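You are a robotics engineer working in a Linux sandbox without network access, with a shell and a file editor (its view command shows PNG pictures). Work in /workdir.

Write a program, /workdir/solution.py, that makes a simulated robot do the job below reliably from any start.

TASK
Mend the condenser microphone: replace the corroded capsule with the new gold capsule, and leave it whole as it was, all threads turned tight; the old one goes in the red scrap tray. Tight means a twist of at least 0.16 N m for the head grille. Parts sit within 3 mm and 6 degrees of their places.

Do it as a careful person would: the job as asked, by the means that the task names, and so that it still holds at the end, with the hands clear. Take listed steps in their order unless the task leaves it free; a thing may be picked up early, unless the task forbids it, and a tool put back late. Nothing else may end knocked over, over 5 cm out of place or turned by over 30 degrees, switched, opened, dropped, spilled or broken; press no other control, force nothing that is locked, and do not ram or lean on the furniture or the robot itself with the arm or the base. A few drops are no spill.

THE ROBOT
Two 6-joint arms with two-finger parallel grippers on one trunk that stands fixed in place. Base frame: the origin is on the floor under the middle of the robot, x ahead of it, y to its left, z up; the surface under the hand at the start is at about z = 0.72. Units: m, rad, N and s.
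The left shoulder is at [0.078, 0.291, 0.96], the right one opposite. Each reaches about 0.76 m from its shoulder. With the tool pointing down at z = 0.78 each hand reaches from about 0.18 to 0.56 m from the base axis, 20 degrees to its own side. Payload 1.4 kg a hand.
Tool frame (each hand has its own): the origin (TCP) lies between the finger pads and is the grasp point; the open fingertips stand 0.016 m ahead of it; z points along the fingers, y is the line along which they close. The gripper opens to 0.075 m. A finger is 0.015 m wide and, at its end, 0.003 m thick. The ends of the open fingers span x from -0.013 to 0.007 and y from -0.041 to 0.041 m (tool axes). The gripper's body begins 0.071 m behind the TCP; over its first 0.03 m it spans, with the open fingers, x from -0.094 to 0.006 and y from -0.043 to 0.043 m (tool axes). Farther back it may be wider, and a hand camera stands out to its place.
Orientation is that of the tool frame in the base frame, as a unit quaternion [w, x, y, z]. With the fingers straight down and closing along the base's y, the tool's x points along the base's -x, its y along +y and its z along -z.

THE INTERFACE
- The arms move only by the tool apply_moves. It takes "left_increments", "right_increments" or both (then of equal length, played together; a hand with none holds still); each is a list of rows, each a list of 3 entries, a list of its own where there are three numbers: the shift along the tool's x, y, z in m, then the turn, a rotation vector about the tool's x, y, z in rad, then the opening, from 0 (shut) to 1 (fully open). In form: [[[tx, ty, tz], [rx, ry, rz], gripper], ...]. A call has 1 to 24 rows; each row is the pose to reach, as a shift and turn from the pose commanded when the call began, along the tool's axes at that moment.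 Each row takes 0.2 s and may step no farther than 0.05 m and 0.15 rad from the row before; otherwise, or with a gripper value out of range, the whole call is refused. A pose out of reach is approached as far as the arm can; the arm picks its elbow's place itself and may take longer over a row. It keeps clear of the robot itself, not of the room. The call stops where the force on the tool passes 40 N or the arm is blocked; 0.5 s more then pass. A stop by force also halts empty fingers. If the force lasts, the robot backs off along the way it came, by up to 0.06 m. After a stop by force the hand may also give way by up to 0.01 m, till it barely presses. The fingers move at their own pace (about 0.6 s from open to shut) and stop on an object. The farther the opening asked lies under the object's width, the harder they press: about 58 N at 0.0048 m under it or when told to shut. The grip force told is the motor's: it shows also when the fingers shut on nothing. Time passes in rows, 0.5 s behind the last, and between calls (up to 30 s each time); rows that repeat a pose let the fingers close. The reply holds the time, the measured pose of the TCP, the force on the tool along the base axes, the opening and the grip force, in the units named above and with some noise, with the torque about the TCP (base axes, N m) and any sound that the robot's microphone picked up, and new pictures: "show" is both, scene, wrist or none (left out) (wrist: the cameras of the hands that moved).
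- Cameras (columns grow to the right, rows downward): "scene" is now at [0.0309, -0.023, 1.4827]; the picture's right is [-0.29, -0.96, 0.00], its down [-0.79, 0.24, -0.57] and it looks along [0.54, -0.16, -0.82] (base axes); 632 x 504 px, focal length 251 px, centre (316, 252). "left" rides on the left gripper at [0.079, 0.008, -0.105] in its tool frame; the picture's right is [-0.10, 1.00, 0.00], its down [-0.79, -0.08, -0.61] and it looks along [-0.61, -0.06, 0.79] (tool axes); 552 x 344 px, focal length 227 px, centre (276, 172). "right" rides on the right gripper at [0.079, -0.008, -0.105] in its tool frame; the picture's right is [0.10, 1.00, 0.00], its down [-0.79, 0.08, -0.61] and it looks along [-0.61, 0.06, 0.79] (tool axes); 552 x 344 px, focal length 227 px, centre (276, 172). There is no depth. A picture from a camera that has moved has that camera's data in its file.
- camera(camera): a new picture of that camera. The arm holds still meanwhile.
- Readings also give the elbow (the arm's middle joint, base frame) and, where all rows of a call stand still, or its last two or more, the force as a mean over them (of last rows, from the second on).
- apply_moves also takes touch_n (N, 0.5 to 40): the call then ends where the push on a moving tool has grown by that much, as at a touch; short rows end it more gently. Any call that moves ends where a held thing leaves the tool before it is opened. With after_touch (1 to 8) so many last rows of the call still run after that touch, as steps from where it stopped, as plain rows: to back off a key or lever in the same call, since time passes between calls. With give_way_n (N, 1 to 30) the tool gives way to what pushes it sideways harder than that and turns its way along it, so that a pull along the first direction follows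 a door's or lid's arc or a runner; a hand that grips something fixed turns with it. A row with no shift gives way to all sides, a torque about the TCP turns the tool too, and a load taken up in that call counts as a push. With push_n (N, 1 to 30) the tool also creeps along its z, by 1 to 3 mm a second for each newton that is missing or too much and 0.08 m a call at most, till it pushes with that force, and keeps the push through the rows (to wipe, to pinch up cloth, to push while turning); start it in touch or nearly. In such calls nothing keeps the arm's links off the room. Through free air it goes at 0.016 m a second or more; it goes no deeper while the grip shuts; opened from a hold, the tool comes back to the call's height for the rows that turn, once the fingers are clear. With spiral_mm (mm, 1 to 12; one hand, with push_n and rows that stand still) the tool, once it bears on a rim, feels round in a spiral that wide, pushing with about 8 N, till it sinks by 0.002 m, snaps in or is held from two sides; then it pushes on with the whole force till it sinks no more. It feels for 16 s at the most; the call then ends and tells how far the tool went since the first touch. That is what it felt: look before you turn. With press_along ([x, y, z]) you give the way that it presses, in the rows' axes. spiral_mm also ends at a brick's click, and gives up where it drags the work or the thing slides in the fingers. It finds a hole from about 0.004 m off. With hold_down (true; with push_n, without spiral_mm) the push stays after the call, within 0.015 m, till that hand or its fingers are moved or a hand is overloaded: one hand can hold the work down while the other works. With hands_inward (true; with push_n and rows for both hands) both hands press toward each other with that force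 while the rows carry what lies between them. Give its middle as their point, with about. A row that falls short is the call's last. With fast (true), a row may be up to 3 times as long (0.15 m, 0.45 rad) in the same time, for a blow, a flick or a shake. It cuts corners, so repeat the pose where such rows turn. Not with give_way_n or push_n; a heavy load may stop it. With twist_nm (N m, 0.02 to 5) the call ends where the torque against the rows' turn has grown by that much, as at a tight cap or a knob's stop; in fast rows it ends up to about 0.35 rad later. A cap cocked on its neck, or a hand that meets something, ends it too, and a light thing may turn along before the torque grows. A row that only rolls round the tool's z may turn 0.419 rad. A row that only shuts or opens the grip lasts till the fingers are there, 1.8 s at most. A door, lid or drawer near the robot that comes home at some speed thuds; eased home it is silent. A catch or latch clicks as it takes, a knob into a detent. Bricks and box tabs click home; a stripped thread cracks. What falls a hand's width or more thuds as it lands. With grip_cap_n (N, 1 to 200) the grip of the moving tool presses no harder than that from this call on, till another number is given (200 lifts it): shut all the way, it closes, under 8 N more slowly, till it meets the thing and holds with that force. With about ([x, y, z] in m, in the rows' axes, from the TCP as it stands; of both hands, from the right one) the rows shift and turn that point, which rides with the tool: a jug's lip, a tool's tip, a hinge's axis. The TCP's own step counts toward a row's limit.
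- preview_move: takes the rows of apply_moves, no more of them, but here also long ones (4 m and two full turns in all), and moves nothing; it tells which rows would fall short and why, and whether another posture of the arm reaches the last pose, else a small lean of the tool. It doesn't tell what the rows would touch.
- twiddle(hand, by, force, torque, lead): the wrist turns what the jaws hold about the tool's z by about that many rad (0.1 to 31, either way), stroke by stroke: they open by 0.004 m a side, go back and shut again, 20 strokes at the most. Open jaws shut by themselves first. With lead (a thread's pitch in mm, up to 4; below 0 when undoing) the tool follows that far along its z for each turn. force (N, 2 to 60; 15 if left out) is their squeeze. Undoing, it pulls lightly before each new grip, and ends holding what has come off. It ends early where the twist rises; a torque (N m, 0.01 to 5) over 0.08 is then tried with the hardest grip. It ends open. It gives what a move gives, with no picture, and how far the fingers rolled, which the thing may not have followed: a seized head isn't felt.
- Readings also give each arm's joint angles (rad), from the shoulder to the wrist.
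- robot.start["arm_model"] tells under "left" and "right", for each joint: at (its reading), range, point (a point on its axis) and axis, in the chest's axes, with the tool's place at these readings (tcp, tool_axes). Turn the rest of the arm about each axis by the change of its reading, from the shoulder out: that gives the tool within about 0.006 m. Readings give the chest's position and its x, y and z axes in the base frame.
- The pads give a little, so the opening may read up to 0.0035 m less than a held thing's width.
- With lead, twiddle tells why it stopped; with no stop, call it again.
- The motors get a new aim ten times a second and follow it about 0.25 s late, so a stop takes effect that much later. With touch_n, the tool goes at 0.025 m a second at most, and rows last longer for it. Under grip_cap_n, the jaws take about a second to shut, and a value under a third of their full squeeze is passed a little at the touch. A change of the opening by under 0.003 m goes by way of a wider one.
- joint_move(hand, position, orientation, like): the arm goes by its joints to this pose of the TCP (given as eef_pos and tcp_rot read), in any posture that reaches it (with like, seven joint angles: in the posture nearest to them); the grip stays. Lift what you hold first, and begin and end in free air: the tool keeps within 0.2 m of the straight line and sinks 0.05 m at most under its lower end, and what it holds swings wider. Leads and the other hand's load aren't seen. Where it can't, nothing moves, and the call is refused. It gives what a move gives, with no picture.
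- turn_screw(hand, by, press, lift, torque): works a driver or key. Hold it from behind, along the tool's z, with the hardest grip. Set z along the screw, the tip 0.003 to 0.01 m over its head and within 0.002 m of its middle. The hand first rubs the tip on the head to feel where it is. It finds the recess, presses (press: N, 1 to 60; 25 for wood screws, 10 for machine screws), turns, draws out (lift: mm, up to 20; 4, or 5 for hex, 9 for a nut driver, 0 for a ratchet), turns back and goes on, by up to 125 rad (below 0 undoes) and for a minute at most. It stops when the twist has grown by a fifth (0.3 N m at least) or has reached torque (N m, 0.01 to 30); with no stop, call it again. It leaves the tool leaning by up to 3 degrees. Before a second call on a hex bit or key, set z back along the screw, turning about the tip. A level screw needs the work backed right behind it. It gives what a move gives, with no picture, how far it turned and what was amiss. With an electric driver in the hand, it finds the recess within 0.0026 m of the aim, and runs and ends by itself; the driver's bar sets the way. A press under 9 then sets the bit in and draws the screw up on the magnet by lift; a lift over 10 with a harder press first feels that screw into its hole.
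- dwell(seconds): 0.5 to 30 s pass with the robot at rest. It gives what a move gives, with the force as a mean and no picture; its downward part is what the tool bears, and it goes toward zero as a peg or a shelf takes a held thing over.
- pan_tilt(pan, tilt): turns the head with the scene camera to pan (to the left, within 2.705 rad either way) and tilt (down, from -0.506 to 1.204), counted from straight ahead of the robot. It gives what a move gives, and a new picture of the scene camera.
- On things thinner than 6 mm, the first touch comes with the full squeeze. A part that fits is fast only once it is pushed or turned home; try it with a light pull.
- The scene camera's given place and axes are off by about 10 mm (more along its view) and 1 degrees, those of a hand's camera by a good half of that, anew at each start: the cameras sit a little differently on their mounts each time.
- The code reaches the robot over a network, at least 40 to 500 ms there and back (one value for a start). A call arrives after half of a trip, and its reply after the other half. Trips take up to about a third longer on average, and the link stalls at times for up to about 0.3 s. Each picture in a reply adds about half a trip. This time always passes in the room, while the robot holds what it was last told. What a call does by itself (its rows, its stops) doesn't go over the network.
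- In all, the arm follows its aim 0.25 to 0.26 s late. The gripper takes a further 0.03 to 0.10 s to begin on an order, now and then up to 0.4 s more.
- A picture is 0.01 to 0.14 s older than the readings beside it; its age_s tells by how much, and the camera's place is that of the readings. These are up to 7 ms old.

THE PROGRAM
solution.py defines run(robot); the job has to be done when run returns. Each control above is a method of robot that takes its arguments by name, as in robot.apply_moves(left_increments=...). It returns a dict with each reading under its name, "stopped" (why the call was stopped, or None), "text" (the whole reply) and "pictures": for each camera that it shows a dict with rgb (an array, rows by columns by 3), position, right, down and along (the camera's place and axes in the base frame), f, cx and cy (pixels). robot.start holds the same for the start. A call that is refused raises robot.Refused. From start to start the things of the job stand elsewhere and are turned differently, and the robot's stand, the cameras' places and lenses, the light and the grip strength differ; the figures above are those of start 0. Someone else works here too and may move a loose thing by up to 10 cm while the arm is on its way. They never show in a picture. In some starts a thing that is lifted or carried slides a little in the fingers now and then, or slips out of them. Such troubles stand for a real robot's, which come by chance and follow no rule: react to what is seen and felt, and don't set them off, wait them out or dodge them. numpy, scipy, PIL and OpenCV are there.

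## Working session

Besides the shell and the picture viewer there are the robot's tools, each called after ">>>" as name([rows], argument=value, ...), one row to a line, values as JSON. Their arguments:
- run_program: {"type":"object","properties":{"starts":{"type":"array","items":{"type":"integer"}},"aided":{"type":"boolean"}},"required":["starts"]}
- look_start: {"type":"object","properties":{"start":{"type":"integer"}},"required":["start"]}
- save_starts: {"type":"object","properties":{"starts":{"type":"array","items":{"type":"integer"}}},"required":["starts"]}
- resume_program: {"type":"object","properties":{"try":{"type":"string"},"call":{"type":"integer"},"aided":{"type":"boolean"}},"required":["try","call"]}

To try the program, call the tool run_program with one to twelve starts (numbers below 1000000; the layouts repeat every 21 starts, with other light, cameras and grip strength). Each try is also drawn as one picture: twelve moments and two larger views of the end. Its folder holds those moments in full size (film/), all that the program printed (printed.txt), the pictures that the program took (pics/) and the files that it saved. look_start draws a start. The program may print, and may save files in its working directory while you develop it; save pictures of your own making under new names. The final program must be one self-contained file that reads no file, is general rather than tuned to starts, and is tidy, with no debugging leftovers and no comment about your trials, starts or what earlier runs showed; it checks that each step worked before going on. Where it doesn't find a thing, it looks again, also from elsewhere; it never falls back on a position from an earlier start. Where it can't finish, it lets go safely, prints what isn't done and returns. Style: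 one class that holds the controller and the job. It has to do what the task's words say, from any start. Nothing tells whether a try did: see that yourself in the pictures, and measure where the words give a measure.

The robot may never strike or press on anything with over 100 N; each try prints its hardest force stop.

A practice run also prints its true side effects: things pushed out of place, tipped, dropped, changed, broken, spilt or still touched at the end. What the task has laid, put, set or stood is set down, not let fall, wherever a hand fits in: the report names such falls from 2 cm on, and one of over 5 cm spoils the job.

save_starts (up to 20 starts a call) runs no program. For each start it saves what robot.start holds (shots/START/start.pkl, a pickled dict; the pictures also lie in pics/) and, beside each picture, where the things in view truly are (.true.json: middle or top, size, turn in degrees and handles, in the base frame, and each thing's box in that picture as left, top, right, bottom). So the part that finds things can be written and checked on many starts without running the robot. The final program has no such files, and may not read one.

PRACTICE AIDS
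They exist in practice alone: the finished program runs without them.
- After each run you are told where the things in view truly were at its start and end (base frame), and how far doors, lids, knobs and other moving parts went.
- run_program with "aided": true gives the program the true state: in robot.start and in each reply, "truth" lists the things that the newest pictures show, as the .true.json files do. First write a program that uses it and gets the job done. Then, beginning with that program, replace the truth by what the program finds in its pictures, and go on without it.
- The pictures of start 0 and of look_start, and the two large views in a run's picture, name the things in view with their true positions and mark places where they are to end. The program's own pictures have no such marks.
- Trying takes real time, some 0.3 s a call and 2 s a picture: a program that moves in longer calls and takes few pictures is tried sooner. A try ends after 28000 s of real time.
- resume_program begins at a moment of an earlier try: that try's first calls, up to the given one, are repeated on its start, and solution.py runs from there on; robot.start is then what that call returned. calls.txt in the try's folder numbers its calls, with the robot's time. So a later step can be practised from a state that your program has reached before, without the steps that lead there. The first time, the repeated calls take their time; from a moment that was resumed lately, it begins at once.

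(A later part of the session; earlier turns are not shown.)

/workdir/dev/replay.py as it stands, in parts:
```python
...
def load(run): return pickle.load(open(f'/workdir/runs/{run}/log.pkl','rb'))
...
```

View /workdir/runs/036_start126/film.png

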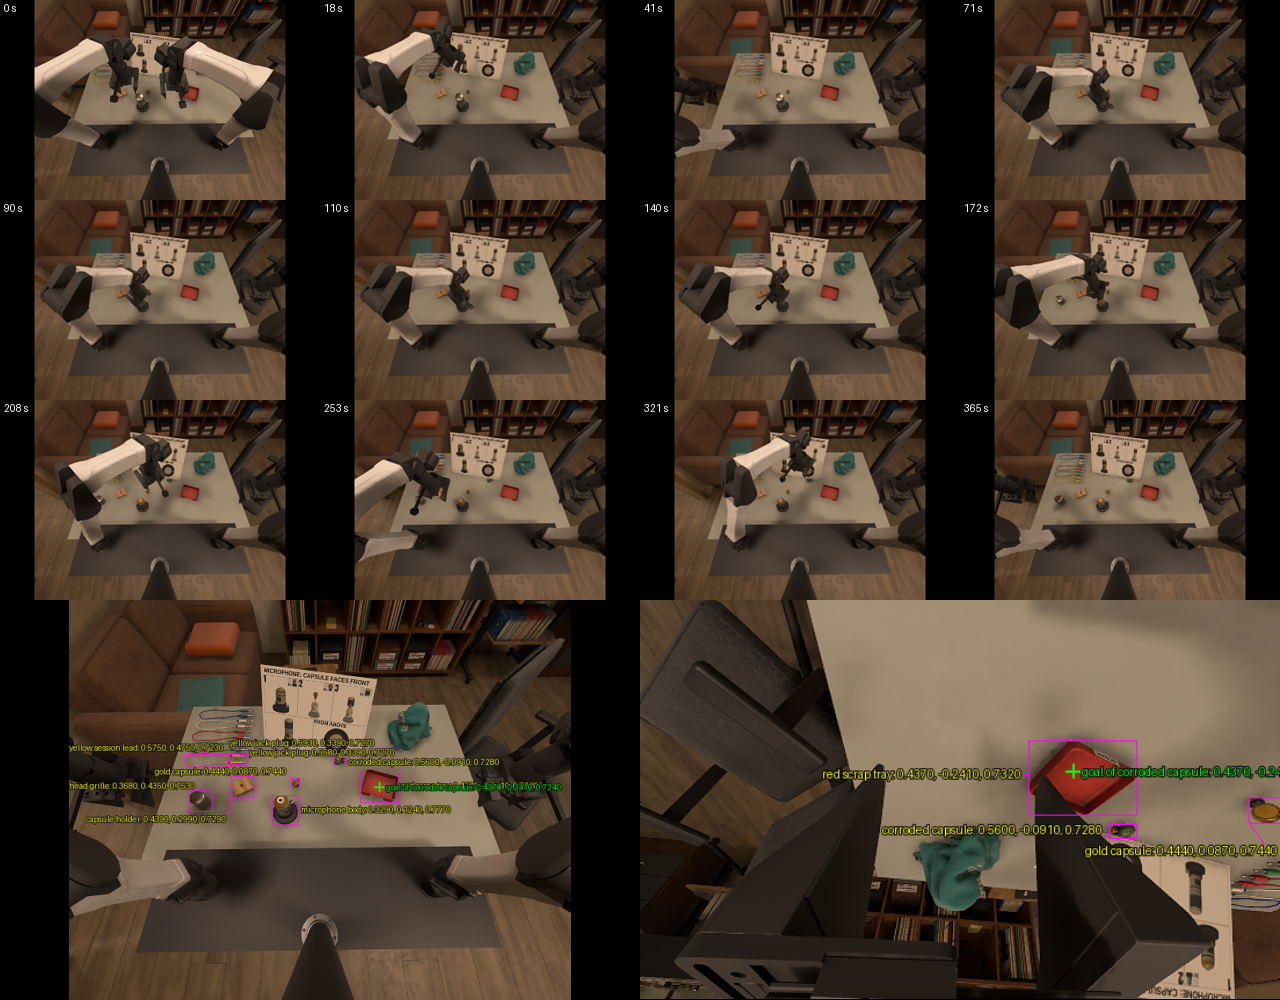

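```bash
cd /workdir; ls runs/036_start126 runs/036_start126/pics; tail -60 runs/036_start126/calls.txt; cat dev/mk.sh; ls dev; cat dev/replay.py
```

```text
runs/036_start126:
calls.txt
film
film.png
pics
printed.txt
solution.py

runs/036_start126/pics:
000_left.json
000_left.png
000_right.json
000_right.png
000_scene.json
000_scene.png
002_left.json
002_left.png
004_left.json
004_left.png
005_left.json
005_left.png
007_left.json
007_left.png
008_left.json
008_left.png
010_left.json
010_left.png
011_left.json
011_left.png
013_left.json
013_left.png
014_left.json
014_left.png
016_left.json
016_left.png
017_left.json
017_left.png
019_left.json
019_left.png
020_left.json
020_left.png
024_left.json
024_left.png
026_left.json
026_left.png
075_left.json
075_left.png
080_left.json
080_left.png
086_left.json
086_left.png
090_left.json
090_left.png
092_left.json
092_left.png
096_left.json
096_left.png
103_left.json
103_left.png
105_left.json
105_left.png
108_left.json
108_left.png
110_left.json
110_left.png
113_left.json
113_left.png
115_left.json
115_left.png
117_left.json
117_left.png
120_left.json
120_left.png
122_left.json
122_left.png
125_left.json
125_left.png
127_left.json
127_left.png
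129_left.json
129_left.png
132_left.json
132_left.png
134_left.json
134_left.png
136_left.json
136_left.png
139_left.json
139_left.png
141_left.json
141_left.png
144_left.json
144_left.png
146_left.json
146_left.png
148_left.json
148_left.png
151_left.json
151_left.png
153_left.json
153_left.png
155_left.json
155_left.png
157_left.json
157_left.png
160_left.json
160_left.png
162_left.json
162_left.png
164_left.json
164_left.png
72 182.9 s apply_moves
73 186.3 s apply_moves
74 187.9 s apply_moves
75 190.1 s apply_moves
76 195.1 s apply_moves
77 198.2 s apply_moves
78 199.0 s apply_moves
79 203.9 s apply_moves
80 204.7 s apply_moves
81 207.7 s apply_moves
82 208.5 s apply_moves
83 212.8 s apply_moves
84 213.6 s apply_moves
85 223.6 s apply_moves
86 224.4 s apply_moves
87 229.0 s apply_moves
88 229.8 s apply_moves
89 232.8 s apply_moves
90 233.5 s apply_moves
91 237.9 s apply_moves
92 238.7 s apply_moves
93 247.7 s apply_moves
94 248.5 s apply_moves
95 253.2 s apply_moves
96 254.0 s apply_moves
97 257.0 s apply_moves
98 257.8 s apply_moves
99 262.2 s apply_moves
100 263.0 s apply_moves
101 271.6 s apply_moves
102 272.4 s apply_moves
103 277.1 s apply_moves
104 277.9 s apply_moves
105 280.9 s apply_moves
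106 281.7 s apply_moves
107 286.1 s apply_moves
108 286.8 s apply_moves
109 295.7 s apply_moves
110 296.6 s apply_moves
111 301.3 s apply_moves
112 302.0 s apply_moves
113 305.1 s apply_moves
114 305.8 s apply_moves
115 310.3 s apply_moves
116 311.1 s apply_moves
117 320.8 s apply_moves
118 321.6 s apply_moves
119 326.4 s apply_moves
120 327.1 s apply_moves
121 330.1 s apply_moves
122 330.8 s apply_moves
123 335.2 s apply_moves
124 336.0 s apply_moves
125 343.7 s apply_moves
126 344.5 s apply_moves
127 349.8 s apply_moves
128 350.6 s apply_moves
129 354.9 s apply_moves
130 355.6 s apply_moves
131 365.1 s apply_moves
#!/bin/bash
cd /workdir; cat sol/*.py dev/devkit.py "$@" > solution.py; python -c "import ast;ast.parse(open('solution.py').read())"
apex.py
ba.py
base.py
base2.py
crop.py
data.py
devkit.py
devkit_old.py
dims.py
e1.py
e2.py
e3.py
e4.py
e5.py
errfit.py
final.sh
job.py
kin.py
load.py
mk.sh
mont.py
plat.py
reach.py
replay.py
res.py
sv.py
tcal.py
viz.py
x1.py
x10.py
x11.py
x12.py
x13.py
x2.py
x3.py
x4.py
x5.py
x6.py
x7.py
x8.py
x9.py
import glob,sys,pickle,os,numpy as np
sys.path.insert(0,'/workdir/dev')
import viz
src=''.join(open(f).read() for f in sorted(glob.glob('/workdir/sol/*.py')))+open('/workdir/dev/devkit.py').read()
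open('/workdir/tmp/built.py','w').write(src)
exec(compile(src,'/workdir/tmp/built.py','exec'))
class Done(Exception): pass
class Replay:
    class Refused(Exception): pass
    def __init__(s,D,n,until): s.D=D; s.i=n-D['base']; s.start=D['log'][s.i][2]; s.until=until
    def __getattr__(s,name):
        def f(**k):
            s.i+=1
            if s.i>=len(s.D['log']) or s.i+s.D['base']>s.until: raise Done()
            e=s.D['log'][s.i]
            if e[0]!=name or e[1].get('show')!=k.get('show'): print('REPLAY DIVERGES at',s.i+s.D['base']); raise Done()
            return e[2]
        return f
def load(run): return pickle.load(open(f'/workdir/runs/{run}/log.pkl','rb'))
def at(run,n,until=10**9,out=sys.stdout):
    D=load(run) if isinstance(run,str) else run
    if n==0: return Dev(Replay(D,0,until),out=out)
    return Dev(Replay(D,n,until),dict(call=n,state=D['snaps'][n]),out=out)
def upto(run,n,quiet=True):
    """state just as call n returned (and all computing after it done)"""
    D=load(run) if isinstance(run,str) else run
    k=max([c for c in D['snaps'] if c<n] or [0]); s=at(D,k,n,open(os.devnull,'w') if quiet else sys.stdout)
    try: s.mend()
    except Done: pass
    s._out=sys.stdout; s._depth=0
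    return s
def view_at(s,D,n):
    r=D['log'][n-D['base']][2]; cam=[c for c in r['pictures'] if c!='scene'][0]
    v=s.develop(s.view_of(cam,r)); v.truth={t['name']:t for t in r.get('truth',[]) or [] if 'centre' in t}; return v
def up(view,sc,gamma=0.8):
    im=np.clip(255*(view.rgb[...,::-1]/255.)**gamma,0,255).astype(np.uint8)
    return cv2.resize(im,None,fx=sc,fy=sc,interpolation=cv2.INTER_CUBIC)
def cut(im,uv,half,sc,label=''):
    u,v=(np.array(uv)*sc).astype(int); h=int(half*sc)
    im=cv2.copyMakeBorder(im,h,h,h,h,cv2.BORDER_CONSTANT); u=np.clip(u,0,im.shape[1]-2*h); v=np.clip(v,0,im.shape[0]-2*h)
    c=np.ascontiguousarray(im[v:v+2*h,u:u+2*h][::-1,::-1]); cv2.putText(c,str(label),(3,14),0,0.5,(0,255,0),1); return c
def Rz(a): return turn([0,0,a])
def draw(m,v,things,sc=4,gamma=0.7):
    im=up(v,sc,gamma=gamma)
    for t in things:
        e=m.outline(v,t,[o for o in things if o is not t])
        if not len(e.points): continue
        px=m.project(v,t.p+e.points@t.R.T); off,cl=m.find_edges(v,e,px,2)
        ok=(cl>0.5)&(np.abs(off)<1.2)
        viz.dots(im,px[ok],sc,(0,255,0),1); viz.dots(im,px[~ok],sc,(255,0,255),1)
    return im
CAP=1e9; MAXSET=1e9
```

```bash
cd /workdir; cat dev/devkit.py dev/job.py dev/res.py; cat tmp/sh.sh tmp/v1.py; dev/mk.sh dev/job.py; python - <<'EOF'
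import cv2,numpy as np
ims=[cv2.imread(f'runs/036_start126/pics/{n:03d}_left.png')[::-1,::-1] for n in (96,103,105,108)]
cv2.imwrite('tmp/a.png',np.vstack([np.hstack(ims[:2]),np.hstack(ims[2:])]))
EOF
```

```text
import pickle, time, traceback
np.set_printoptions(precision=4,suppress=True,linewidth=220)
TN={'microphone':('microphone body',0.0565),'grille':('head grille',0.0),'corroded capsule':('corroded capsule',-0.0075),'gold capsule':('gold capsule',-0.0075)}
class Dev(MicrophoneMender):
    def __init__(s,robot,resume=None,out=None):
        resume=resume or globals().get('RESUME')
        s._base=resume['call'] if resume else 0; s._log=[['start',{},robot.start]]; s._out=out or open('dev.txt','w'); s._snaps={}; s._depth=0; s._t0=time.process_time()
        s._resumed=bool(resume)
        if resume:
            s.__dict__.update(pickle.loads(resume['state'])); s.robot=robot; s.state=robot.start; s.__dict__.setdefault('bare',cKDTree(s.clutter[:,:2]).query(GRID[...,:2])[0]>0.008)
        else: super().__init__(robot)
    def n(s): return s._base+len(s._log)-1
    def snap(s): s._snaps.setdefault(s.n(),pickle.dumps({k:v for k,v in s.__dict__.items() if k not in ('robot','state') and not k.startswith('_')}))
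    def say(s,*a): print(f'[{s.n()} t={s.state["time"]:.0f}]'+' '*s._depth,*a,file=s._out); s._out.flush()
    def call(s,name,**k):
        if s.state['time']>globals().get('CAP',1000) or s.__dict__.get('_setbacks',0)>globals().get('MAXSET',4): raise RuntimeError('dev cap')
        r=super().call(name,**k)
        s._log.append([name,k,r])
        x=[l for l in r['text'].split('\n') if not l.startswith(('left_','right_','chest','head pan','time')) and l.strip() and 'picture' not in l.lower() and 'joints allow' not in l]
        if x: s.say('>',name,' | '.join(x)[:300])
        return r
    def rep(s,arm,tag=''):
        h=arm.side; r=s.state; p,R=s.pose(arm)
        s.say(tag,'p',p,'z',R[:,2].round(3),'dq',((arm.command-s.joints(arm))*1000).round().astype(int),'roll',round(s.joints(arm)[5],3),'F',r[h+'_contact_force'],'w',r[h+'_width'])
    def truth(s,name,fresh=False):
        for _,_,r in reversed(s._log):
            for t in r.get('truth',[]) or []:
                if t['name']==name and 'centre' in t: return t
            if fresh and r.get('pictures'): return None
    def vs(s,name,p,R):
        tn,h=TN[name]; t=s.truth(tn,True)
        if not t: return 'notruth'
        return f"T{t['centre']} y{t['yaw']} t{t['tilt']} d{((p+R[:,2]*h-t['centre'])*1000).round(1)} yaw{np.degrees(bearing(R[:,0])):.0f} tilt{np.degrees(np.arccos(np.clip(R[2,2],-1,1))):.1f}"
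    def save(s):
        s.snap(); pickle.dump(dict(base=s._base,log=s._log,snaps=s._snaps),open('log.pkl','wb'))
    def survey(s):
        if s._resumed: return
        super().survey(); s.say('SURVEY',s.level,'mic',s.vs('microphone',s.mic.p,s.mic.R),'gold',s.gold.p,'tray',s.tray.p,'cpu',round(time.process_time()-s._t0))
    def advance(s):
        s.snap(); s.say('== ADVANCE',[(t.name[:4],t.on,t.home) for t in s.things],'cpu',round(time.process_time()-s._t0))
        try: super().advance()
        except s.Trouble as e: s.say('!!',type(e).__name__,e); s._setbacks=s.__dict__.get('_setbacks',0)+1; raise
    def fit(s,*a,**k):
        f=super().fit(*a,**k); s.__dict__.setdefault('_fits',[]).append(f.support); return f
    def sup(s): 
        x=np.round(s.__dict__.get('_fits',[]),2); s._fits=[]; return f'sup {x.max():.2f}' if len(x) else 'sup -'
    def track(s,thing,view):
        s.sup(); b=thing.p; r=super().track(thing,view); s.say('track',thing.name,r,s.sup(),'moved',((thing.p-b)*1000).round(1),s.vs(thing.name,thing.p,thing.R)); return r
    def track_rider(s,thing,view,*a):
        s.sup(); r=super().track_rider(thing,view,*a); s.say('rider',thing.name,r,s.sup(),*(('rel',((thing.p-s.mic.p)@s.mic.R*1000).round(1),s.vs(thing.name,thing.p,thing.R)) if r else ())); return r
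    def gauge_hold(s,arm,view):
        s.sup(); super().gauge_hold(arm,view); l=view.load[0]; s.say('hold',arm.load.name,s.sup(),(arm.hold.p*1000).round(1),'up',arm.hold.R[:,2].round(3),s.vs(arm.load.name,l.p,l.R))
    def search(s,thing,views,near=None,**k):
        r=super().search(thing,views,near,**k); s.say('search',thing.name,len(views),r and (round(r.score,2),r.p,s.vs(thing.name,r.p,r.R))); return r
    def read_badge(s,view):
        r=super().read_badge(view); r is not None and s.say('badge yaw',round(np.degrees(wrap(r+np.pi/2)),1)); return r
    def plan(s,arm,thing,goals,pose=None):
        t=time.process_time(); r=super().plan(arm,thing,goals,pose)
        if pose is None and goals.__name__!='there': s.say('plan',arm.side,thing.name,goals.__name__,r and (round(r.cost,2),r.hold.p,r.hold.R[:,2].round(2)),f'{time.process_time()-t:.1f}s')
        return r
def _trace(name,after):
    f=getattr(MicrophoneMender,name,None)
    if f is None: return
    def g(s,*a,**k):
        d=[x.side if hasattr(x,'side') else x.name if hasattr(x,'name') else round(x,4) if isinstance(x,float) else x if isinstance(x,(int,str)) else '' for x in a]
        if not after and name!='take_over': s.say(name,*d)
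        s._depth+=1
        try: r=f(s,*a,**k)
        finally: s._depth-=1
        arm=a[0] if a and hasattr(a[0],'side') else None
        if after and arm:
            x=''
            if name in('feel_round','trim','lower','wiggle','press','line_up') and arm.load and s.mic.p is not None and np.linalg.norm(s.off_axis(arm)[:2])<0.02: x=f'foot {(s.off_axis(arm)*1000).round(1)}'
            if name=='trim': x+=f' miss {(s.entry_miss(arm,a[1])*1000).round(2)}'
            if name=='settle': x=f'miss {((s.pose(arm,a[1])[0]-s.pose(arm)[0])*1000).round(1)}'
            s.rep(arm,f"{name} {' '.join(map(str,d[1:]))} {x} {'' if r is None or isinstance(r,dict) else r}")
        elif after: s.say(name,*d,'->',r)
        return r
    setattr(Dev,name,g)
for _n in 'draw_near pick set_down scrap plug_in put_on unscrew screw_down straddle find take_over land enter stand_clear plan_halfway approach_mic retreat find_tray'.split(): _trace(_n,False)
for _n in 'go come_down lift settle grasp lower press wiggle trim screw swing comes_free tighten let_go search_tray lies_in_tray'.split(): _trace(_n,True)
def run(robot):
    s=Dev(robot)
    try: experiment(s)
    except Exception:
        s.say(traceback.format_exc()); print('EXC',traceback.format_exc()[-600:])
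    finally: s.say('END cpu',round(time.process_time()-s._t0)); s.save()
MAXSET=6; CAP=1200
def experiment(s):
    s.mend()
# usage: res.py RUN CALL  -> tmp/resume.py
import sys,pickle
run,n=sys.argv[1],int(sys.argv[2])
D=pickle.load(open(f'{run}/log.pkl','rb')); print(sorted(D['snaps']))
open('tmp/resume.py','w').write(f"\nRESUME=dict(call={n},state={D['snaps'][n]!r})\n")
#!/bin/bash
# sh.sh RUN FROM TO [exclude]
awk -v a=$2 -v b=$3 '{n=substr($1,2)+0} n>=a && n<=b' /workdir/runs/$1/dev.txt | grep -vE "${4:-badge}" | sed 's/  */ /g' | cut -c1-${W:-215}
import sys,pickle,numpy as np,cv2
run=sys.argv[1]; D=pickle.load(open(f'{run}/log.pkl','rb')); ims=[]
box=[int(x) for x in sys.argv[2].split(',')]
for n in map(int,sys.argv[3:]):
    r=D['log'][n-D['base']][2]
    for k,p in r['pictures'].items():
        if k=='scene': continue
        im=np.asarray(p['rgb'])[box[1]:box[3],box[0]:box[2]]
        im=cv2.resize(im,None,fx=box[4],fy=box[4],interpolation=cv2.INTER_CUBIC); im=np.clip(im*1.4,0,255).astype(np.uint8); cv2.putText(im,str(n),(5,20),0,0.7,(255,255,0),2); ims.append(im)
    print(n,[(t['name'],t['centre'],t['tilt'],t['yaw']) for t in r.get('truth',[]) if 'centre' in t and any(w in t['name'] for w in('gold','grille','body','corro'))])
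cv2.imwrite('tmp/a.png',np.hstack(ims)[...,::-1])
```

View /workdir/tmp/a.png

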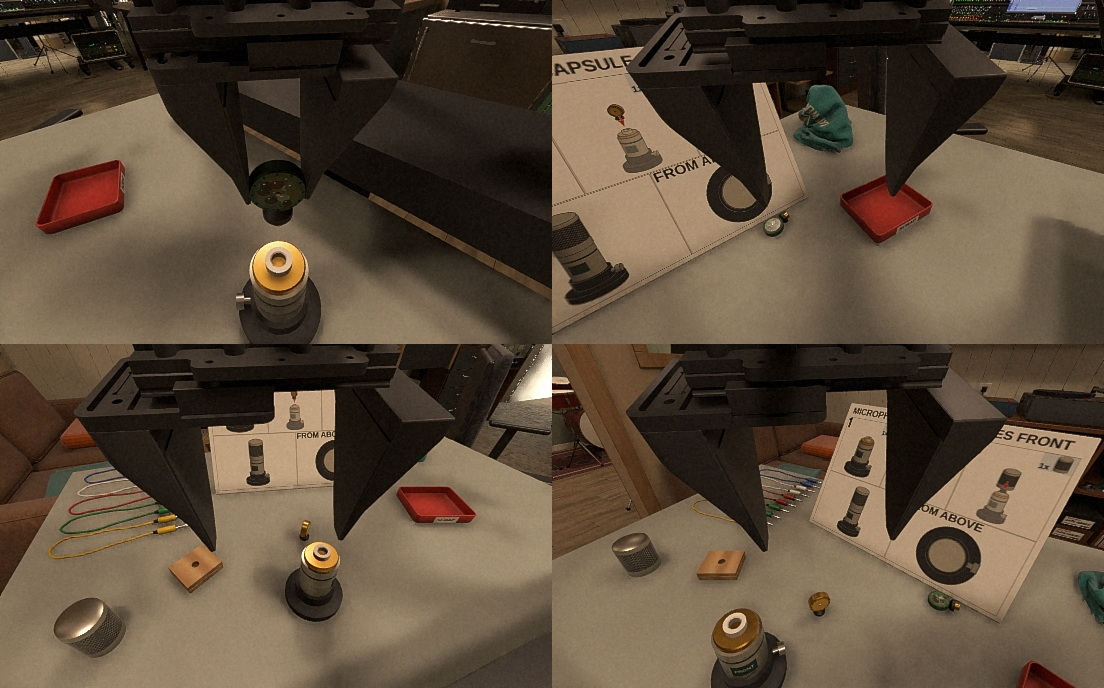

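>>> run_program(starts=[126], aided=true)

```text
start 126: the program ran to its end; ended at 586 s after 253 calls; force stops 0; side effects: none; picture: runs/037_start126/film.png
truly, at the start (base frame, m): microphone body middle [0.328, 0.123, 0.777], turned -42.0 degrees; gold capsule middle [0.444, 0.087, 0.744], turned -42.0 degrees; head grille middle [0.328, 0.123, 0.852], turned -42.0 degrees; red scrap tray top [0.437, -0.241, 0.724], turned -109.0 degrees; capsule holder middle [0.439, 0.299, 0.729], turned -61.0 degrees; red scrap tray middle [0.437, -0.241, 0.732], turned -109.0 degrees; yellow jack plug middle [0.558, 0.339, 0.727], turned 180.0 degrees; yellow jack plug middle [0.593, 0.339, 0.727], turned 180.0 degrees
truly, at the end (base frame, m): microphone body middle [0.329, 0.12, 0.777], turned -48.0 degrees; head grille middle [0.329, 0.12, 0.852], turned 68.0 degrees; corroded capsule middle [0.411, -0.206, 0.732], turned -143.0 degrees; red scrap tray top [0.425, -0.232, 0.724], turned -112.0 degrees; capsule holder middle [0.439, 0.299, 0.729], turned -61.0 degrees; red scrap tray middle [0.425, -0.232, 0.732], turned -112.0 degrees; yellow jack plug middle [0.558, 0.339, 0.727], turned 180.0 degrees; yellow session lead middle [0.575, 0.475, 0.723]; yellow jack plug middle [0.593, 0.339, 0.727], turned 180.0 degrees
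Trying again: the grille does not go onto its thread.
The corroded capsule is in the scrap tray.
The gold capsule is seated.
The grille is screwed back on tight.
```

```bash
cd /workdir; grep -nE "ADVANCE|!!|plan " runs/037_start126/dev.txt | cut -c1-220
```

```text
6:[14 t=41] == ADVANCE [('micr', 'table', False), ('gril', 'thread', False), ('corr', 'mic', False), ('gold', 'table', False)] cpu 7
37:[55 t=147] == ADVANCE [('micr', 'table', False), ('gril', 'hand', False), ('corr', 'mic', False), ('gold', 'table', False)] cpu 9
47:[63 t=164] == ADVANCE [('micr', 'table', False), ('gril', 'table', False), ('corr', 'mic', False), ('gold', 'table', False)] cpu 10
48:[63 t=164] plan left corroded capsule in_tray (np.float64(2.37), array([-0.002,  0.   ,  0.004]), array([-0.2 ,  0.  , -0.98])) 3.1s
77:[82 t=207] == ADVANCE [('micr', 'table', False), ('gril', 'table', False), ('corr', 'tray', True), ('gold', 'table', False)] cpu 16
78:[82 t=207] plan left gold capsule in_socket (np.float64(1.27), array([-0.002,  0.   ,  0.004]), array([-0.05,  0.  , -1.  ])) 0.2s
112:[105 t=260] == ADVANCE [('micr', 'table', False), ('gril', 'table', False), ('corr', 'tray', True), ('gold', 'mic', np.True_)] cpu 19
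113:[105 t=260] plan left grille on_boss (np.float64(0.63), array([-0.044,  0.   , -0.009]), array([ 0.,  0., -1.])) 0.1s
169:[165 t=395] !! Setback the grille does not go onto its thread
172:[166 t=397] == ADVANCE [('micr', 'table', False), ('gril', 'hand', False), ('corr', 'tray', True), ('gold', 'mic', np.True_)] cpu 23
182:[174 t=413] == ADVANCE [('micr', 'table', False), ('gril', 'table', False), ('corr', 'tray', True), ('gold', 'mic', np.True_)] cpu 24
183:[174 t=413] plan left grille on_boss (np.float64(0.63), array([-0.044,  0.   , -0.009]), array([ 0.,  0., -1.])) 0.2s
217:[204 t=478] == ADVANCE [('micr', 'table', False), ('gril', 'thread', False), ('corr', 'tray', True), ('gold', 'mic', np.True_)] cpu 28
```

```bash
cd /workdir; python - <<'EOF'
import pickle
D=pickle.load(open('runs/037_start126/log.pkl','rb'))
last=None
for i,(n,k,r) in enumerate(D['log']):
    for t in r.get('truth',[]) or []:
        if t['name']=='red scrap tray' and 'centre' in t and t['centre']!=last:
            print(i,r['time'],t['centre'],t['yaw']); last=t['centre']
EOF
sed -n 55,82p runs/036_start126/calls.txt
```

```text
0 0.0 [0.437, -0.241, 0.732] -109.0
80 205.1 [0.425, -0.232, 0.732] -112.0
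55 145.9 s apply_moves
56 148.3 s apply_moves
57 152.5 s apply_moves
58 154.9 s apply_moves
59 155.7 s apply_moves
60 157.9 s apply_moves
61 158.9 s apply_moves
62 160.1 s apply_moves
63 162.9 s apply_moves
64 163.7 s apply_moves
65 171.6 s apply_moves
66 172.3 s apply_moves
67 173.1 s apply_moves
68 176.7 s apply_moves
69 177.5 s apply_moves
70 179.6 s apply_moves
71 182.2 s apply_moves
72 182.9 s apply_moves
73 186.3 s apply_moves
74 187.9 s apply_moves
75 190.1 s apply_moves
76 195.1 s apply_moves
77 198.2 s apply_moves
78 199.0 s apply_moves
79 203.9 s apply_moves
80 204.7 s apply_moves
81 207.7 s apply_moves
82 208.5 s apply_moves
```

```bash
cd /workdir; tmp/sh.sh 037_start126 63 82; echo; tmp/sh.sh 037_start126 105 205
```

```text
[63 t=164] track grille True sup 0.81 moved [-2. -1.5 3. ] T[0.368, 0.435, 0.753] y128.0 t0 d[4.5 2.4 0.4] yaw67 tilt0.3
[63 t=164] == ADVANCE [('micr', 'table', False), ('gril', 'table', False), ('corr', 'mic', False), ('gold', 'table', False)] cpu 10
[63 t=164] plan left corroded capsule in_tray (np.float64(2.37), array([-0.002, 0. , 0.004]), array([-0.2 , 0. , -0.98])) 3.1s
[63 t=164] pick left corroded capsule 
[64 t=170] go 0.054 p [0.3297 0.1158 0.9059] z [ 0.086 0.141 -0.986] dq [ 6 -30 -19 19 16 19] roll 1.356 F [0.4, 0.2, -2.3] w 0.0544
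[65 t=171] track microphone True sup 0.89 moved [-0.2 2.7 0.4] T[0.329, 0.124, 0.777] y-41.0 t0 d[ 9.7 4.2 -3.3] yaw0 tilt1.0
[65 t=171] rider corroded capsule True sup 0.94 rel [ -0.1 -0. 138. ] T[0.329, 0.124, 0.85] y-41.0 t0 d[10.7 3.6 -2.3] yaw139 tilt1.4
[66 t=174] come_down 0.06 p [0.3363 0.1246 0.8588] z [ 0.105 0.143 -0.984] dq [ -2 2 -15 6 6 -3] roll 1.37 F [-0.5, 0.0, -0.9] w 0.0544
[67 t=175] track microphone True sup 0.95 moved [ 1.4 0.5 -0.7] T[0.329, 0.124, 0.777] y-41.0 t0 d[11.1 4.7 -4. ] yaw0 tilt0.9
[67 t=175] rider corroded capsule True sup 0.90 rel [ -0.1 -0.1 138. ] T[0.329, 0.124, 0.85] y-41.0 t0 d[12. 4.1 -3. ] yaw139 tilt1.7
[68 t=181] settle 0.0018 2 miss [ 0.8 -0.2 -0.1] p [0.3387 0.1262 0.8582] z [ 0.103 0.144 -0.984] dq [-1 -3 -7 -1 -1 2] roll 1.349 F [-1.4, 0.7, -1.1] w 0.0544
[69 t=181] track microphone True sup 0.95 moved [-0.7 -1.1 -0.2] T[0.329, 0.124, 0.777] y-41.0 t0 d[10.4 3.6 -4.2] yaw0 tilt0.9
[69 t=181] rider corroded capsule True sup 0.90 rel [ -0.2 -0.2 138.1] T[0.329, 0.124, 0.85] y-41.0 t0 d[11.3 3. -3.1] yaw139 tilt1.6
[70 t=183] grasp corroded capsule p [0.3394 0.126 0.8584] z [ 0.106 0.142 -0.984] dq [-1 -2 -7 2 -1 2] roll 1.349 F [0.7, 0.6, 0.5] w 0.0326
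[71 t=186] > apply_moves heard: pop
[71 t=186] lift 0.06 p [0.3401 0.1257 0.9192] z [ 0.11 0.139 -0.984] dq [ 0 -2 -5 2 0 3] roll 1.347 F [0.8, -0.3, 0.0] w 0.0326
[72 t=187] hold corroded capsule sup 0.94 [-0.2 0. 3.1] up [-0.174 -0.003 -0.985] T[0.329, 0.124, 0.911] y-41.0 t0 d[11.5 2.4 -2.3] yaw139 tilt0.7
[72 t=187] scrap left 
[73 t=193] go p [ 0.443 -0.2158 0.8311] z [ 0.398 -0.514 -0.76 ] dq [ 3 43 -53 -14 -16 -11] roll -0.005 F [-5.4, 7.6, -0.8] w 0.0326
[74 t=194] hold corroded capsule sup 0.82 [0. 0.1 2.7] up [-0.17 -0.001 -0.985] T[0.434, -0.222, 0.824] y-142.0 t30 d[12.6 1.8 -1.3] yaw37 tilt30.7
[74 t=194] search_tray -> True
[74 t=194] land left lost
[75 t=196] come_down 0.045 p [ 0.4486 -0.2338 0.7708] z [ 0.394 -0.53 -0.751] dq [ 3 38 -52 26 -9 -6] roll -0.01 F [1.7, -1.2, -0.3] w 0.0326
[76 t=197] hold corroded capsule sup 0.50 [-0.8 -0.1 4.2] up [-0.198 -0.003 -0.98 ] T[0.44, -0.24, 0.763] y-143.0 t31 d[12.5 0.5 -1.3] yaw37 tilt29.9
[77 t=200] lower 0.0217 p [ 0.4469 -0.2318 0.7649] z [ 0.389 -0.522 -0.759] dq [ 2 50 -59 25 -10 -6] roll -0.01 F [-0.7, -1.3, 0.7] w 0.0326
[79 t=202] let_go lost 0.0525 p [ 0.4464 -0.2289 0.7601] z [ 0.385 -0.514 -0.767] dq [ 1 -5 -15 -2 -1 1] roll -0.01 F [-0.1, 0.1, -0.9] w 0.0526
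[80 t=205] lift 0.075 p [ 0.4168 -0.188 0.8078] z [ 0.377 -0.503 -0.778] dq [ 1 -22 -3 -2 0 2] roll -0.01 F [0.9, -2.0, -0.7] w 0.0526
[82 t=207] lies_in_tray -> True
[82 t=207] == ADVANCE [('micr', 'table', False), ('gril', 'table', False), ('corr', 'tray', True), ('gold', 'table', False)] cpu 16
[82 t=207] plan left gold capsule in_socket (np.float64(1.27), array([-0.002, 0. , 0.004]), array([-0.05, 0. , -1. ])) 0.2s
[82 t=207] pick left gold capsule 

[105 t=260] track microphone True sup 0.91 moved [-1.1 -0.2 -0.2] T[0.329, 0.124, 0.777] y-41.0 t0 d[ 9.5 3.2 -4.1] yaw0 tilt1.0
[105 t=260] rider gold capsule True sup 0.85 rel [ -0. 0. 138.1] T[0.329, 0.124, 0.85] y-41.0 t0 d[10.8 3. -3. ] yaw139 tilt1.5
[105 t=260] == ADVANCE [('micr', 'table', False), ('gril', 'table', False), ('corr', 'tray', True), ('gold', 'mic', np.True_)] cpu 19
[105 t=260] plan left grille on_boss (np.float64(0.63), array([-0.044, 0. , -0.009]), array([ 0., 0., -1.])) 0.1s
[105 t=260] pick left grille 
[106 t=265] go 0.075 p [0.3371 0.4239 0.8295] z [ 0.008 0.022 -1. ] dq [ -3 18 13 -18 -18 -14] roll -0.031 F [0.2, 0.3, 1.8] w 0.0745
[107 t=265] track grille True sup 0.68 moved [ 0.3 -0.1 0.7] T[0.368, 0.435, 0.753] y128.0 t0 d[4.9 2.3 1.1] yaw67 tilt0.1
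[108 t=269] come_down 0.075 p [0.3322 0.4209 0.7463] z [-0.004 0.005 -1. ] dq [-2 2 -8 0 -8 -1] roll -0.044 F [0.0, -0.3, -0.3] w 0.0745
[109 t=269] track grille True sup 0.79 moved [ 1.5 0.1 -3.3] T[0.368, 0.435, 0.753] y128.0 t0 d[ 6.4 2.4 -2.2] yaw67 tilt0.3
[110 t=274] settle 0.0018 2 miss [-0.7 -0.4 -0.5] p [0.3343 0.4213 0.7423] z [-0.003 0.001 -1. ] dq [ 2 -3 -4 -2 0 2] roll -0.044 F [-0.5, -0.3, -0.3] w 0.0745
[111 t=275] track grille True sup 0.76 moved [ 0.4 0.8 -0.7] T[0.368, 0.435, 0.753] y128.0 t0 d[ 6.7 3.2 -2.9] yaw67 tilt0.5
[112 t=278] grasp grille p [0.3345 0.4214 0.7423] z [-0.002 0.001 -1. ] dq [ 2 -3 -3 -2 0 2] roll -0.044 F [-0.6, -0.6, 0.0] w 0.049
[113 t=281] lift 0.075 p [0.3355 0.4216 0.816 ] z [-0.005 0.001 -1. ] dq [ 1 -11 1 0 -2 0] roll -0.043 F [0.7, 0.6, -0.9] w 0.049
[114 t=282] hold grille sup 0.82 [-43.8 0.5 -8.4] up [ 0.001 -0.007 -1. ] T[0.368, 0.435, 0.827] y128.0 t0 d[ 7.8 3.4 -2.9] yaw67 tilt0.6
[114 t=282] put_on left 
[114 t=282] approach_mic left 0.075 0.105
[115 t=287] go p [0.3032 0.1515 0.9208] z [-0.007 -0.012 -1. ] dq [ 2 16 -23 18 -2 8] roll -0.065 F [-2.1, 2.2, -1.6] w 0.0488
[116 t=287] hold grille sup 0.71 [-44.4 0.9 -9.1] up [ 0.03 -0.012 -0.999] T[0.33, 0.124, 0.931] y73.0 t2 d[10.5 3.4 -1. ] yaw11 tilt1.8
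[116 t=287] track microphone True sup 0.80 moved [-1. -0.6 1.3] T[0.329, 0.124, 0.777] y-41.0 t0 d[ 8.5 2.5 -2.8] yaw0 tilt1.0
[117 t=291] come_down 0.057 p [0.3001 0.1516 0.8591] z [-0.053 0.017 -0.998] dq [ 2 -4 -8 -3 -4 3] roll -0.056 F [-0.8, 0.9, -1.9] w 0.0488
[117 t=291] enter left 0.105
[118 t=296] settle 0.002 2 miss [1.2 0.4 1.5] p [0.3032 0.1479 0.8568] z [-0.023 -0.006 -1. ] dq [-1 -7 -7 1 -1 -1] roll -0.052 F [0.0, 0.8, -0.9] w 0.0488
[119 t=297] hold grille sup 0.74 [-44.4 1. -9. ] up [ 0.028 -0.012 -1. ] T[0.331, 0.12, 0.867] y74.0 t0 d[ 9.9 4. -1.8] yaw11 tilt0.7
[119 t=297] track microphone True sup 0.90 moved [ 1.6 -0.1 -0.9] T[0.329, 0.124, 0.777] y-41.0 t0 d[10. 2.7 -3.7] yaw-0 tilt0.8
[120 t=302] trim 0.105 foot [ 4. -2.3 115.4] miss [0.35 0.02] p [0.3056 0.1485 0.8568] z [-0.01 -0.001 -1. ] dq [-1 -5 -7 2 -1 -1] roll -0.052 F [-0.4, -0.3, -1.9] w 0.0488
[121 t=304] lower 0.0164 foot [ 0.7 0.4 105.3] p [0.3028 0.1507 0.8483] z [-0.039 0.019 -0.999] dq [-1 49 -5 -1 -3 -2] roll -0.051 F [-3.6, 2.0, 7.1] w 0.0488
[122 t=306] press 5 foot [ 1.1 0.2 105.2] p [0.3032 0.1505 0.8482] z [-0.037 0.019 -0.999] dq [ 0 37 5 -30 0 -1] roll -0.051 F [-3.6, 2.2, 7.2] w 0.0488
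[123 t=308] press 2 foot [ 0.9 0.1 105.4] p [0.303 0.1504 0.8483] z [-0.038 0.019 -0.999] dq [ -1 27 -1 -14 0 0] roll -0.051 F [-2.8, 2.1, 4.2] w 0.0488
[124 t=313] wiggle foot [ 1.2 0.5 105.5] p [0.3033 0.1507 0.8484] z [-0.038 0.019 -0.999] dq [ 1 27 -1 -14 0 1] roll -0.052 F [-1.1, 1.1, 3.6] w 0.0488
[125 t=315] press 5 foot [ 1.4 0.5 105.5] p [0.3035 0.1507 0.8484] z [-0.038 0.019 -0.999] dq [ 0 37 5 -31 1 -1] roll -0.052 F [-1.9, 2.0, 6.7] w 0.0488
[126 t=316] press 5 foot [ 1.4 0.5 105.5] p [0.3035 0.1507 0.8484] z [-0.038 0.019 -0.999] dq [ 0 37 4 -31 1 -1] roll -0.052 F [-3.0, 2.1, 7.1] w 0.0488
[127 t=319] screw -1.5526 p [0.3607 0.1663 0.8466] z [-0.035 0.024 -0.999] dq [ 0 36 5 -31 -5 -47] roll -1.506 F [-2.0, 2.3, 5.8] w 0.0488
[133 t=325] comes_free 4.5 True p [0.3573 0.1684 0.8572] z [-0.034 0.023 -0.999] dq [ 0 -36 -8 16 -1 11] roll -1.517 F [1.8, -0.6, -2.5] w 0.0488
[134 t=328] enter left 0.105
[135 t=333] settle 0.002 2 miss [ 0.8 -0.5 1.1] p [0.3047 0.1492 0.8562] z [-0.018 -0.011 -1. ] dq [ 0 -8 -7 0 -1 0] roll -0.059 F [1.4, -0.9, -1.0] w 0.0488
[136 t=334] hold grille sup 0.69 [-44.3 1. -8.9] up [ 0.001 -0.013 -1. ] T[0.332, 0.121, 0.866] y75.0 t1 d[10.1 4.6 -1.2] yaw11 tilt0.6
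[136 t=334] track microphone True sup 0.92 moved [ 0.8 -0.8 -0.4] T[0.329, 0.124, 0.777] y-41.0 t0 d[10.7 2. -4.1] yaw-0 tilt0.8
[137 t=339] trim 0.105 foot [ 3.8 -2. 115. ] miss [0.25 0.26] p [0.3069 0.148 0.8558] z [-0.01 -0.018 -1. ] dq [ 1 -8 -7 0 -1 1] roll -0.059 F [1.2, -0.3, -1.4] w 0.0488
[138 t=341] lower 0.016 foot [ -0.5 0.4 105.4] p [0.3033 0.1499 0.8479] z [-0.041 0.005 -0.999] dq [-1 46 -3 -9 -3 -1] roll -0.058 F [-4.5, 2.3, 8.6] w 0.0488
[139 t=343] press 5 foot [ -0.4 -0.1 105.6] p [0.3034 0.1495 0.8479] z [-0.04 0.005 -0.999] dq [ -2 35 4 -31 1 -1] roll -0.058 F [-3.5, 2.6, 6.4] w 0.0488
[140 t=345] press 2 foot [ -0.4 0.2 105.7] p [0.3034 0.1497 0.8481] z [-0.04 0.004 -0.999] dq [ 1 25 -3 -13 1 -1] roll -0.058 F [-3.8, 2.2, 3.3] w 0.0488
[141 t=350] wiggle foot [ -0.4 0.6 105.7] p [0.3034 0.1501 0.8481] z [-0.041 0.005 -0.999] dq [ 2 25 -2 -14 1 0] roll -0.058 F [-2.6, 0.8, 3.0] w 0.0488
[142 t=352] press 5 foot [ 0.1 0.7 105.6] p [0.3039 0.1501 0.848 ] z [-0.04 0.004 -0.999] dq [ 1 35 4 -30 1 -1] roll -0.058 F [-2.3, 2.2, 6.1] w 0.0488
[143 t=353] press 5 foot [ 0.4 1. 105.5] p [0.3041 0.1504 0.8479] z [-0.04 0.005 -0.999] dq [ 1 34 5 -32 1 0] roll -0.059 F [-3.3, 1.8, 6.9] w 0.0488
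[144 t=356] screw -1.5586 p [0.3604 0.1661 0.8457] z [-0.041 0.01 -0.999] dq [ 1 34 5 -35 -2 -43] roll -1.515 F [-3.1, 2.5, 5.2] w 0.0488
[149 t=361] comes_free 4.5 True p [0.3591 0.1672 0.856 ] z [-0.032 0.004 -0.999] dq [ 1 -30 -9 22 -1 10] roll -1.525 F [1.8, -1.3, -2.2] w 0.0488
[150 t=364] enter left 0.105
[151 t=369] settle 0.002 2 miss [ 0. -0. -0.2] p [0.3065 0.1479 0.8559] z [ 0.008 -0.033 -0.999] dq [ 0 -6 -8 0 0 3] roll -0.062 F [0.6, -1.2, -0.1] w 0.0488
[152 t=370] hold grille sup 0.69 [-44.3 1. -8.7] up [-0.017 -0.014 -1. ] T[0.333, 0.12, 0.867] y75.0 t0 d[10.4 4.6 -0.8] yaw11 tilt0.7
[152 t=370] track microphone True sup 0.92 moved [ 0. -0.1 0.1] T[0.329, 0.124, 0.777] y-41.0 t0 d[10.8 2. -4. ] yaw-0 tilt0.8
[152 t=370] trim 0.105 foot [ 3.3 -2.2 115.9] miss [-0.53 0.22] p [0.3066 0.1479 0.8559] z [ 0.009 -0.033 -0.999] dq [ 0 -6 -7 0 0 3] roll -0.062 F [-0.2, -0.4, -2.6] w 0.0488
[153 t=372] lower 0.0169 foot [ -0.4 0.4 105.2] p [0.3035 0.1501 0.8468] z [-0.02 -0.011 -1. ] dq [-1 48 -6 -2 -4 3] roll -0.062 F [-3.5, 3.0, 6.9] w 0.0488
[154 t=374] press 5 foot [ -0.1 0.1 105.2] p [0.3038 0.1498 0.8467] z [-0.018 -0.011 -1. ] dq [ -1 36 4 -26 2 1] roll -0.063 F [-1.3, 1.4, 6.2] w 0.0488
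[155 t=376] press 2 foot [ -0.2 0. 105.3] p [0.3037 0.1497 0.8468] z [-0.018 -0.011 -1. ] dq [ 0 26 -3 -11 1 1] roll -0.063 F [-2.2, 1.4, 4.2] w 0.0488
[156 t=381] wiggle foot [ 0.1 0.2 105.4] p [0.3039 0.1499 0.8469] z [-0.018 -0.011 -1. ] dq [ 1 25 -2 -12 1 2] roll -0.063 F [-2.0, 1.4, 2.1] w 0.0488
[157 t=383] press 5 foot [ 0.1 0. 105.2] p [0.3039 0.1497 0.8468] z [-0.018 -0.011 -1. ] dq [ 0 35 4 -27 2 -1] roll -0.062 F [-3.5, 2.2, 5.1] w 0.0488
[158 t=385] press 5 foot [ 0.1 0.1 105.2] p [0.304 0.1497 0.8468] z [-0.018 -0.01 -1. ] dq [ 0 36 4 -28 2 1] roll -0.061 F [-2.6, 2.0, 6.7] w 0.0488
[159 t=387] screw -1.5607 p [0.3594 0.1651 0.8456] z [-0.023 -0.007 -1. ] dq [ 0 35 4 -34 1 -47] roll -1.513 F [-1.6, 2.5, 7.4] w 0.0488
[164 t=392] comes_free 4.5 True p [0.3574 0.1664 0.8551] z [-0.017 -0.01 -1. ] dq [ 0 -32 -9 19 -1 13] roll -1.524 F [1.5, -0.8, -2.6] w 0.0488
[165 t=395] !! Setback the grille does not go onto its thread
[165 t=395] retreat
[166 t=397] lift 0.0579 False p [0.3022 0.1537 0.9147] z [-0.015 -0.014 -1. ] dq [ 2 -6 -7 4 1 -8] roll -0.095 F [1.5, -1.0, -1.2] w 0.0488
[166 t=397] == ADVANCE [('micr', 'table', False), ('gril', 'hand', False), ('corr', 'tray', True), ('gold', 'mic', np.True_)] cpu 23
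[166 t=397] set_down left 
[167 t=402] go p [0.344 0.425 0.8043] z [ 0.033 0.009 -0.999] dq [ -4 16 13 -23 -10 13] roll -0.054 F [0.5, 0.2, 1.3] w 0.0488
[167 t=402] land left table
[168 t=404] come_down 0.045 p [0.3377 0.4228 0.7462] z [ 0.015 0. -1. ] dq [ -1 -4 -10 -1 -9 8] roll -0.049 F [-1.4, -0.6, -0.6] w 0.0488
[169 t=405] hold grille sup 0.74 [-44.1 0.8 -8.8] up [-0.027 -0.012 -1. ] T[0.372, 0.436, 0.758] y131.0 t2 d[ 5.7 3.9 -1.6] yaw67 tilt0.8
[170 t=407] lower 0.0096 p [0.3356 0.4218 0.7432] z [ 0.004 -0.004 -1. ] dq [-2 44 -8 -3 -9 8] roll -0.049 F [-4.1, -2.2, 6.1] w 0.0488
[172 t=410] let_go table 0.07 p [0.3358 0.422 0.7436] z [ 0.005 -0.004 -1. ] dq [ 0 -3 -6 0 0 0] roll -0.049 F [-1.1, -0.2, -0.6] w 0.0697
[173 t=412] lift 0.075 p [0.3387 0.4227 0.8196] z [ 0.014 0. -1. ] dq [-3 -5 0 4 0 -3] roll -0.047 F [0.3, -0.5, -0.9] w 0.0697
[174 t=413] track grille True sup 0.80 moved [-2.8 -1.1 1.4] T[0.369, 0.435, 0.753] y131.0 t0 d[4.7 3.1 0.9] yaw67 tilt0.3
[174 t=413] == ADVANCE [('micr', 'table', False), ('gril', 'table', False), ('corr', 'tray', True), ('gold', 'mic', np.True_)] cpu 24
[174 t=413] plan left grille on_boss (np.float64(0.63), array([-0.044, 0. , -0.009]), array([ 0., 0., -1.])) 0.2s
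[174 t=413] pick left grille 
[175 t=415] go 0.075 p [0.3384 0.4223 0.8196] z [ 0.012 0.002 -1. ] dq [-2 -9 1 13 6 -1] roll -0.047 F [1.4, 0.9, 0.3] w 0.0747
[176 t=416] track grille True sup 0.83 moved [-0.9 -0.7 0.9] T[0.369, 0.435, 0.753] y131.0 t0 d[3.8 2.4 1.8] yaw67 tilt0.4
[177 t=419] come_down 0.075 p [0.3327 0.4209 0.7468] z [-0.001 -0.002 -1. ] dq [ 1 -2 -6 1 4 2] roll -0.049 F [-0.4, 0.1, -0.5] w 0.0747
[178 t=420] track grille True sup 0.78 moved [ 2.4 1.2 -4.1] T[0.369, 0.435, 0.753] y131.0 t0 d[ 6.2 3.6 -2.3] yaw67 tilt0.5
[179 t=425] settle 0.0018 2 miss [-0.6 -1.4 -0.1] p [0.335 0.4237 0.7419] z [-0.003 0.008 -1. ] dq [ 3 -6 -4 1 0 3] roll -0.048 F [0.1, 0.9, 0.6] w 0.0747
[180 t=426] track grille True sup 0.79 moved [ 0.7 -0.1 -0.8] T[0.369, 0.435, 0.753] y131.0 t0 d[ 7. 3.5 -3.1] yaw67 tilt0.5
[181 t=429] grasp grille p [0.3355 0.4231 0.7423] z [-0.001 0.008 -1. ] dq [ 1 -4 -4 2 0 3] roll -0.047 F [0.9, -0.9, 0.3] w 0.0493
[182 t=432] lift 0.075 p [0.3367 0.4232 0.8159] z [-0.004 0.007 -1. ] dq [ 1 -13 1 1 0 -1] roll -0.045 F [1.2, 1.3, -0.6] w 0.0493
[183 t=432] hold grille sup 0.82 [-43.5 -0.1 -9. ] up [-0.004 0.009 -1. ] T[0.369, 0.436, 0.828] y131.0 t1 d[ 8. 3.2 -3.2] yaw67 tilt0.3
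[183 t=432] put_on left 
[183 t=432] approach_mic left 0.075 0.105
[184 t=437] go p [0.3036 0.1509 0.9193] z [ 0.008 -0.014 -1. ] dq [ 3 17 -30 23 7 9] roll -0.061 F [-4.2, 2.8, -2.6] w 0.0493
[185 t=438] hold grille sup 0.73 [-43.6 -0.1 -8.9] up [-0.004 0.003 -1. ] T[0.328, 0.123, 0.932] y75.0 t1 d[11.6 3.5 -3.2] yaw11 tilt0.8
[185 t=438] track microphone True sup 0.82 moved [-1.9 1.5 1.6] T[0.329, 0.124, 0.777] y-41.0 t0 d[ 9. 3.1 -2.4] yaw0 tilt1.0
[186 t=441] come_down 0.057 p [0.3008 0.1516 0.8582] z [-0.017 0.004 -1. ] dq [ 1 -3 -12 1 3 4] roll -0.056 F [0.0, 1.1, -0.8] w 0.0493
[186 t=441] enter left 0.105
[187 t=446] settle 0.002 2 miss [ 1.7 -0.5 1.3] p [0.3047 0.1496 0.8561] z [ 0.012 -0.012 -1. ] dq [ 1 -8 -8 0 1 2] roll -0.054 F [0.6, -0.5, -1.3] w 0.0493
[188 t=447] hold grille sup 0.73 [-43.6 0. -8.8] up [-0.007 0.002 -1. ] T[0.329, 0.122, 0.868] y75.0 t1 d[11.7 3.4 -2.4] yaw11 tilt0.6
[188 t=447] track microphone True sup 0.89 moved [ 2. -1.3 -1.4] T[0.329, 0.124, 0.777] y-41.0 t0 d[10.8 2.2 -3.8] yaw-0 tilt0.7
[189 t=452] settle 0.002 2 miss [ 0.2 -0.6 0.4] p [0.3077 0.149 0.8555] z [ 0.02 -0.013 -1. ] dq [ 1 -7 -8 1 -3 -2] roll -0.05 F [0.4, -0.4, -1.2] w 0.0493
[190 t=453] hold grille sup 0.75 [-43.6 -0.1 -8.8] up [-0.007 0.002 -1. ] T[0.333, 0.122, 0.868] y75.0 t1 d[10.8 3. -2.7] yaw12 tilt1.0
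[190 t=453] track microphone True sup 0.91 moved [-0.2 0.2 -0.2] T[0.329, 0.124, 0.777] y-41.0 t0 d[10.7 2.3 -4. ] yaw-0 tilt0.8
[190 t=453] trim 0.105 foot [ 3.7 -1.8 115.6] miss [0.01 0.63] p [0.3077 0.149 0.8555] z [ 0.02 -0.013 -1. ] dq [ 1 -7 -8 1 -3 -2] roll -0.05 F [-0.6, -0.1, -0.9] w 0.0493
[191 t=456] lower 0.0166 foot [ -1.3 1.3 103.4] p [0.3034 0.1516 0.8452] z [-0.016 0.011 -1. ] dq [ 0 41 -6 -4 -4 -2] roll -0.051 F [-4.4, 0.8, 4.4] w 0.0491
[192 t=458] press 5 foot [ -1.5 0.8 103.3] p [0.3032 0.1512 0.8452] z [-0.016 0.012 -1. ] dq [ -1 35 3 -28 -2 -1] roll -0.051 F [-3.9, 0.8, 7.2] w 0.0491
[193 t=459] press 2 foot [ -1.6 0.9 103.4] p [0.3032 0.1513 0.8453] z [-0.016 0.012 -1. ] dq [ 1 25 -3 -11 -2 -1] roll -0.051 F [-3.0, 2.0, 4.0] w 0.0491
[194 t=464] wiggle foot [ -1.7 0.9 103.5] p [0.303 0.1512 0.8454] z [-0.016 0.012 -1. ] dq [ 1 25 -3 -13 -2 -1] roll -0.051 F [-1.8, 1.3, 2.6] w 0.0491
[195 t=466] press 5 foot [ -1.8 0.8 103.1] p [0.303 0.1512 0.8451] z [-0.017 0.013 -1. ] dq [ 1 34 4 -28 -1 -1] roll -0.051 F [-3.3, 2.4, 5.6] w 0.0491
[196 t=468] press 5 foot [ -1.8 0.6 103.1] p [0.303 0.151 0.845] z [-0.016 0.013 -1. ] dq [ 1 35 3 -28 -1 -1] roll -0.051 F [-2.6, 2.3, 7.3] w 0.0491
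[197 t=471] screw -1.5517 p [0.3611 0.1661 0.8443] z [-0.011 0.015 -1. ] dq [ 2 34 3 -24 -5 -45] roll -1.507 F [-2.7, 2.1, 6.0] w 0.0491
[202 t=476] comes_free 4.5 False p [0.3609 0.1663 0.8449] z [-0.013 0.015 -1. ] dq [ 2 -5 -8 -3 -1 13] roll -1.52 F [0.5, 0.4, -2.9] w 0.0491
[204 t=478] let_go thread 0.075 p [0.3608 0.1662 0.8448] z [-0.013 0.015 -1. ] dq [ 1 -7 -8 0 -2 -1] roll -1.52 F [0.1, 0.6, -0.3] w 0.0751
[204 t=478] == ADVANCE [('micr', 'table', False), ('gril', 'thread', False), ('corr', 'tray', True), ('gold', 'mic', np.True_)] cpu 28
[204 t=478] screw_down
[204 t=478] straddle left
[205 t=479] swing 0.0 p [0.3048 0.1533 0.8454] z [-0.013 0.015 -1. ] dq [ 2 -7 -7 1 -1 84] roll -0.084 F [0.5, -0.6, -0.7] w 0.0751
```

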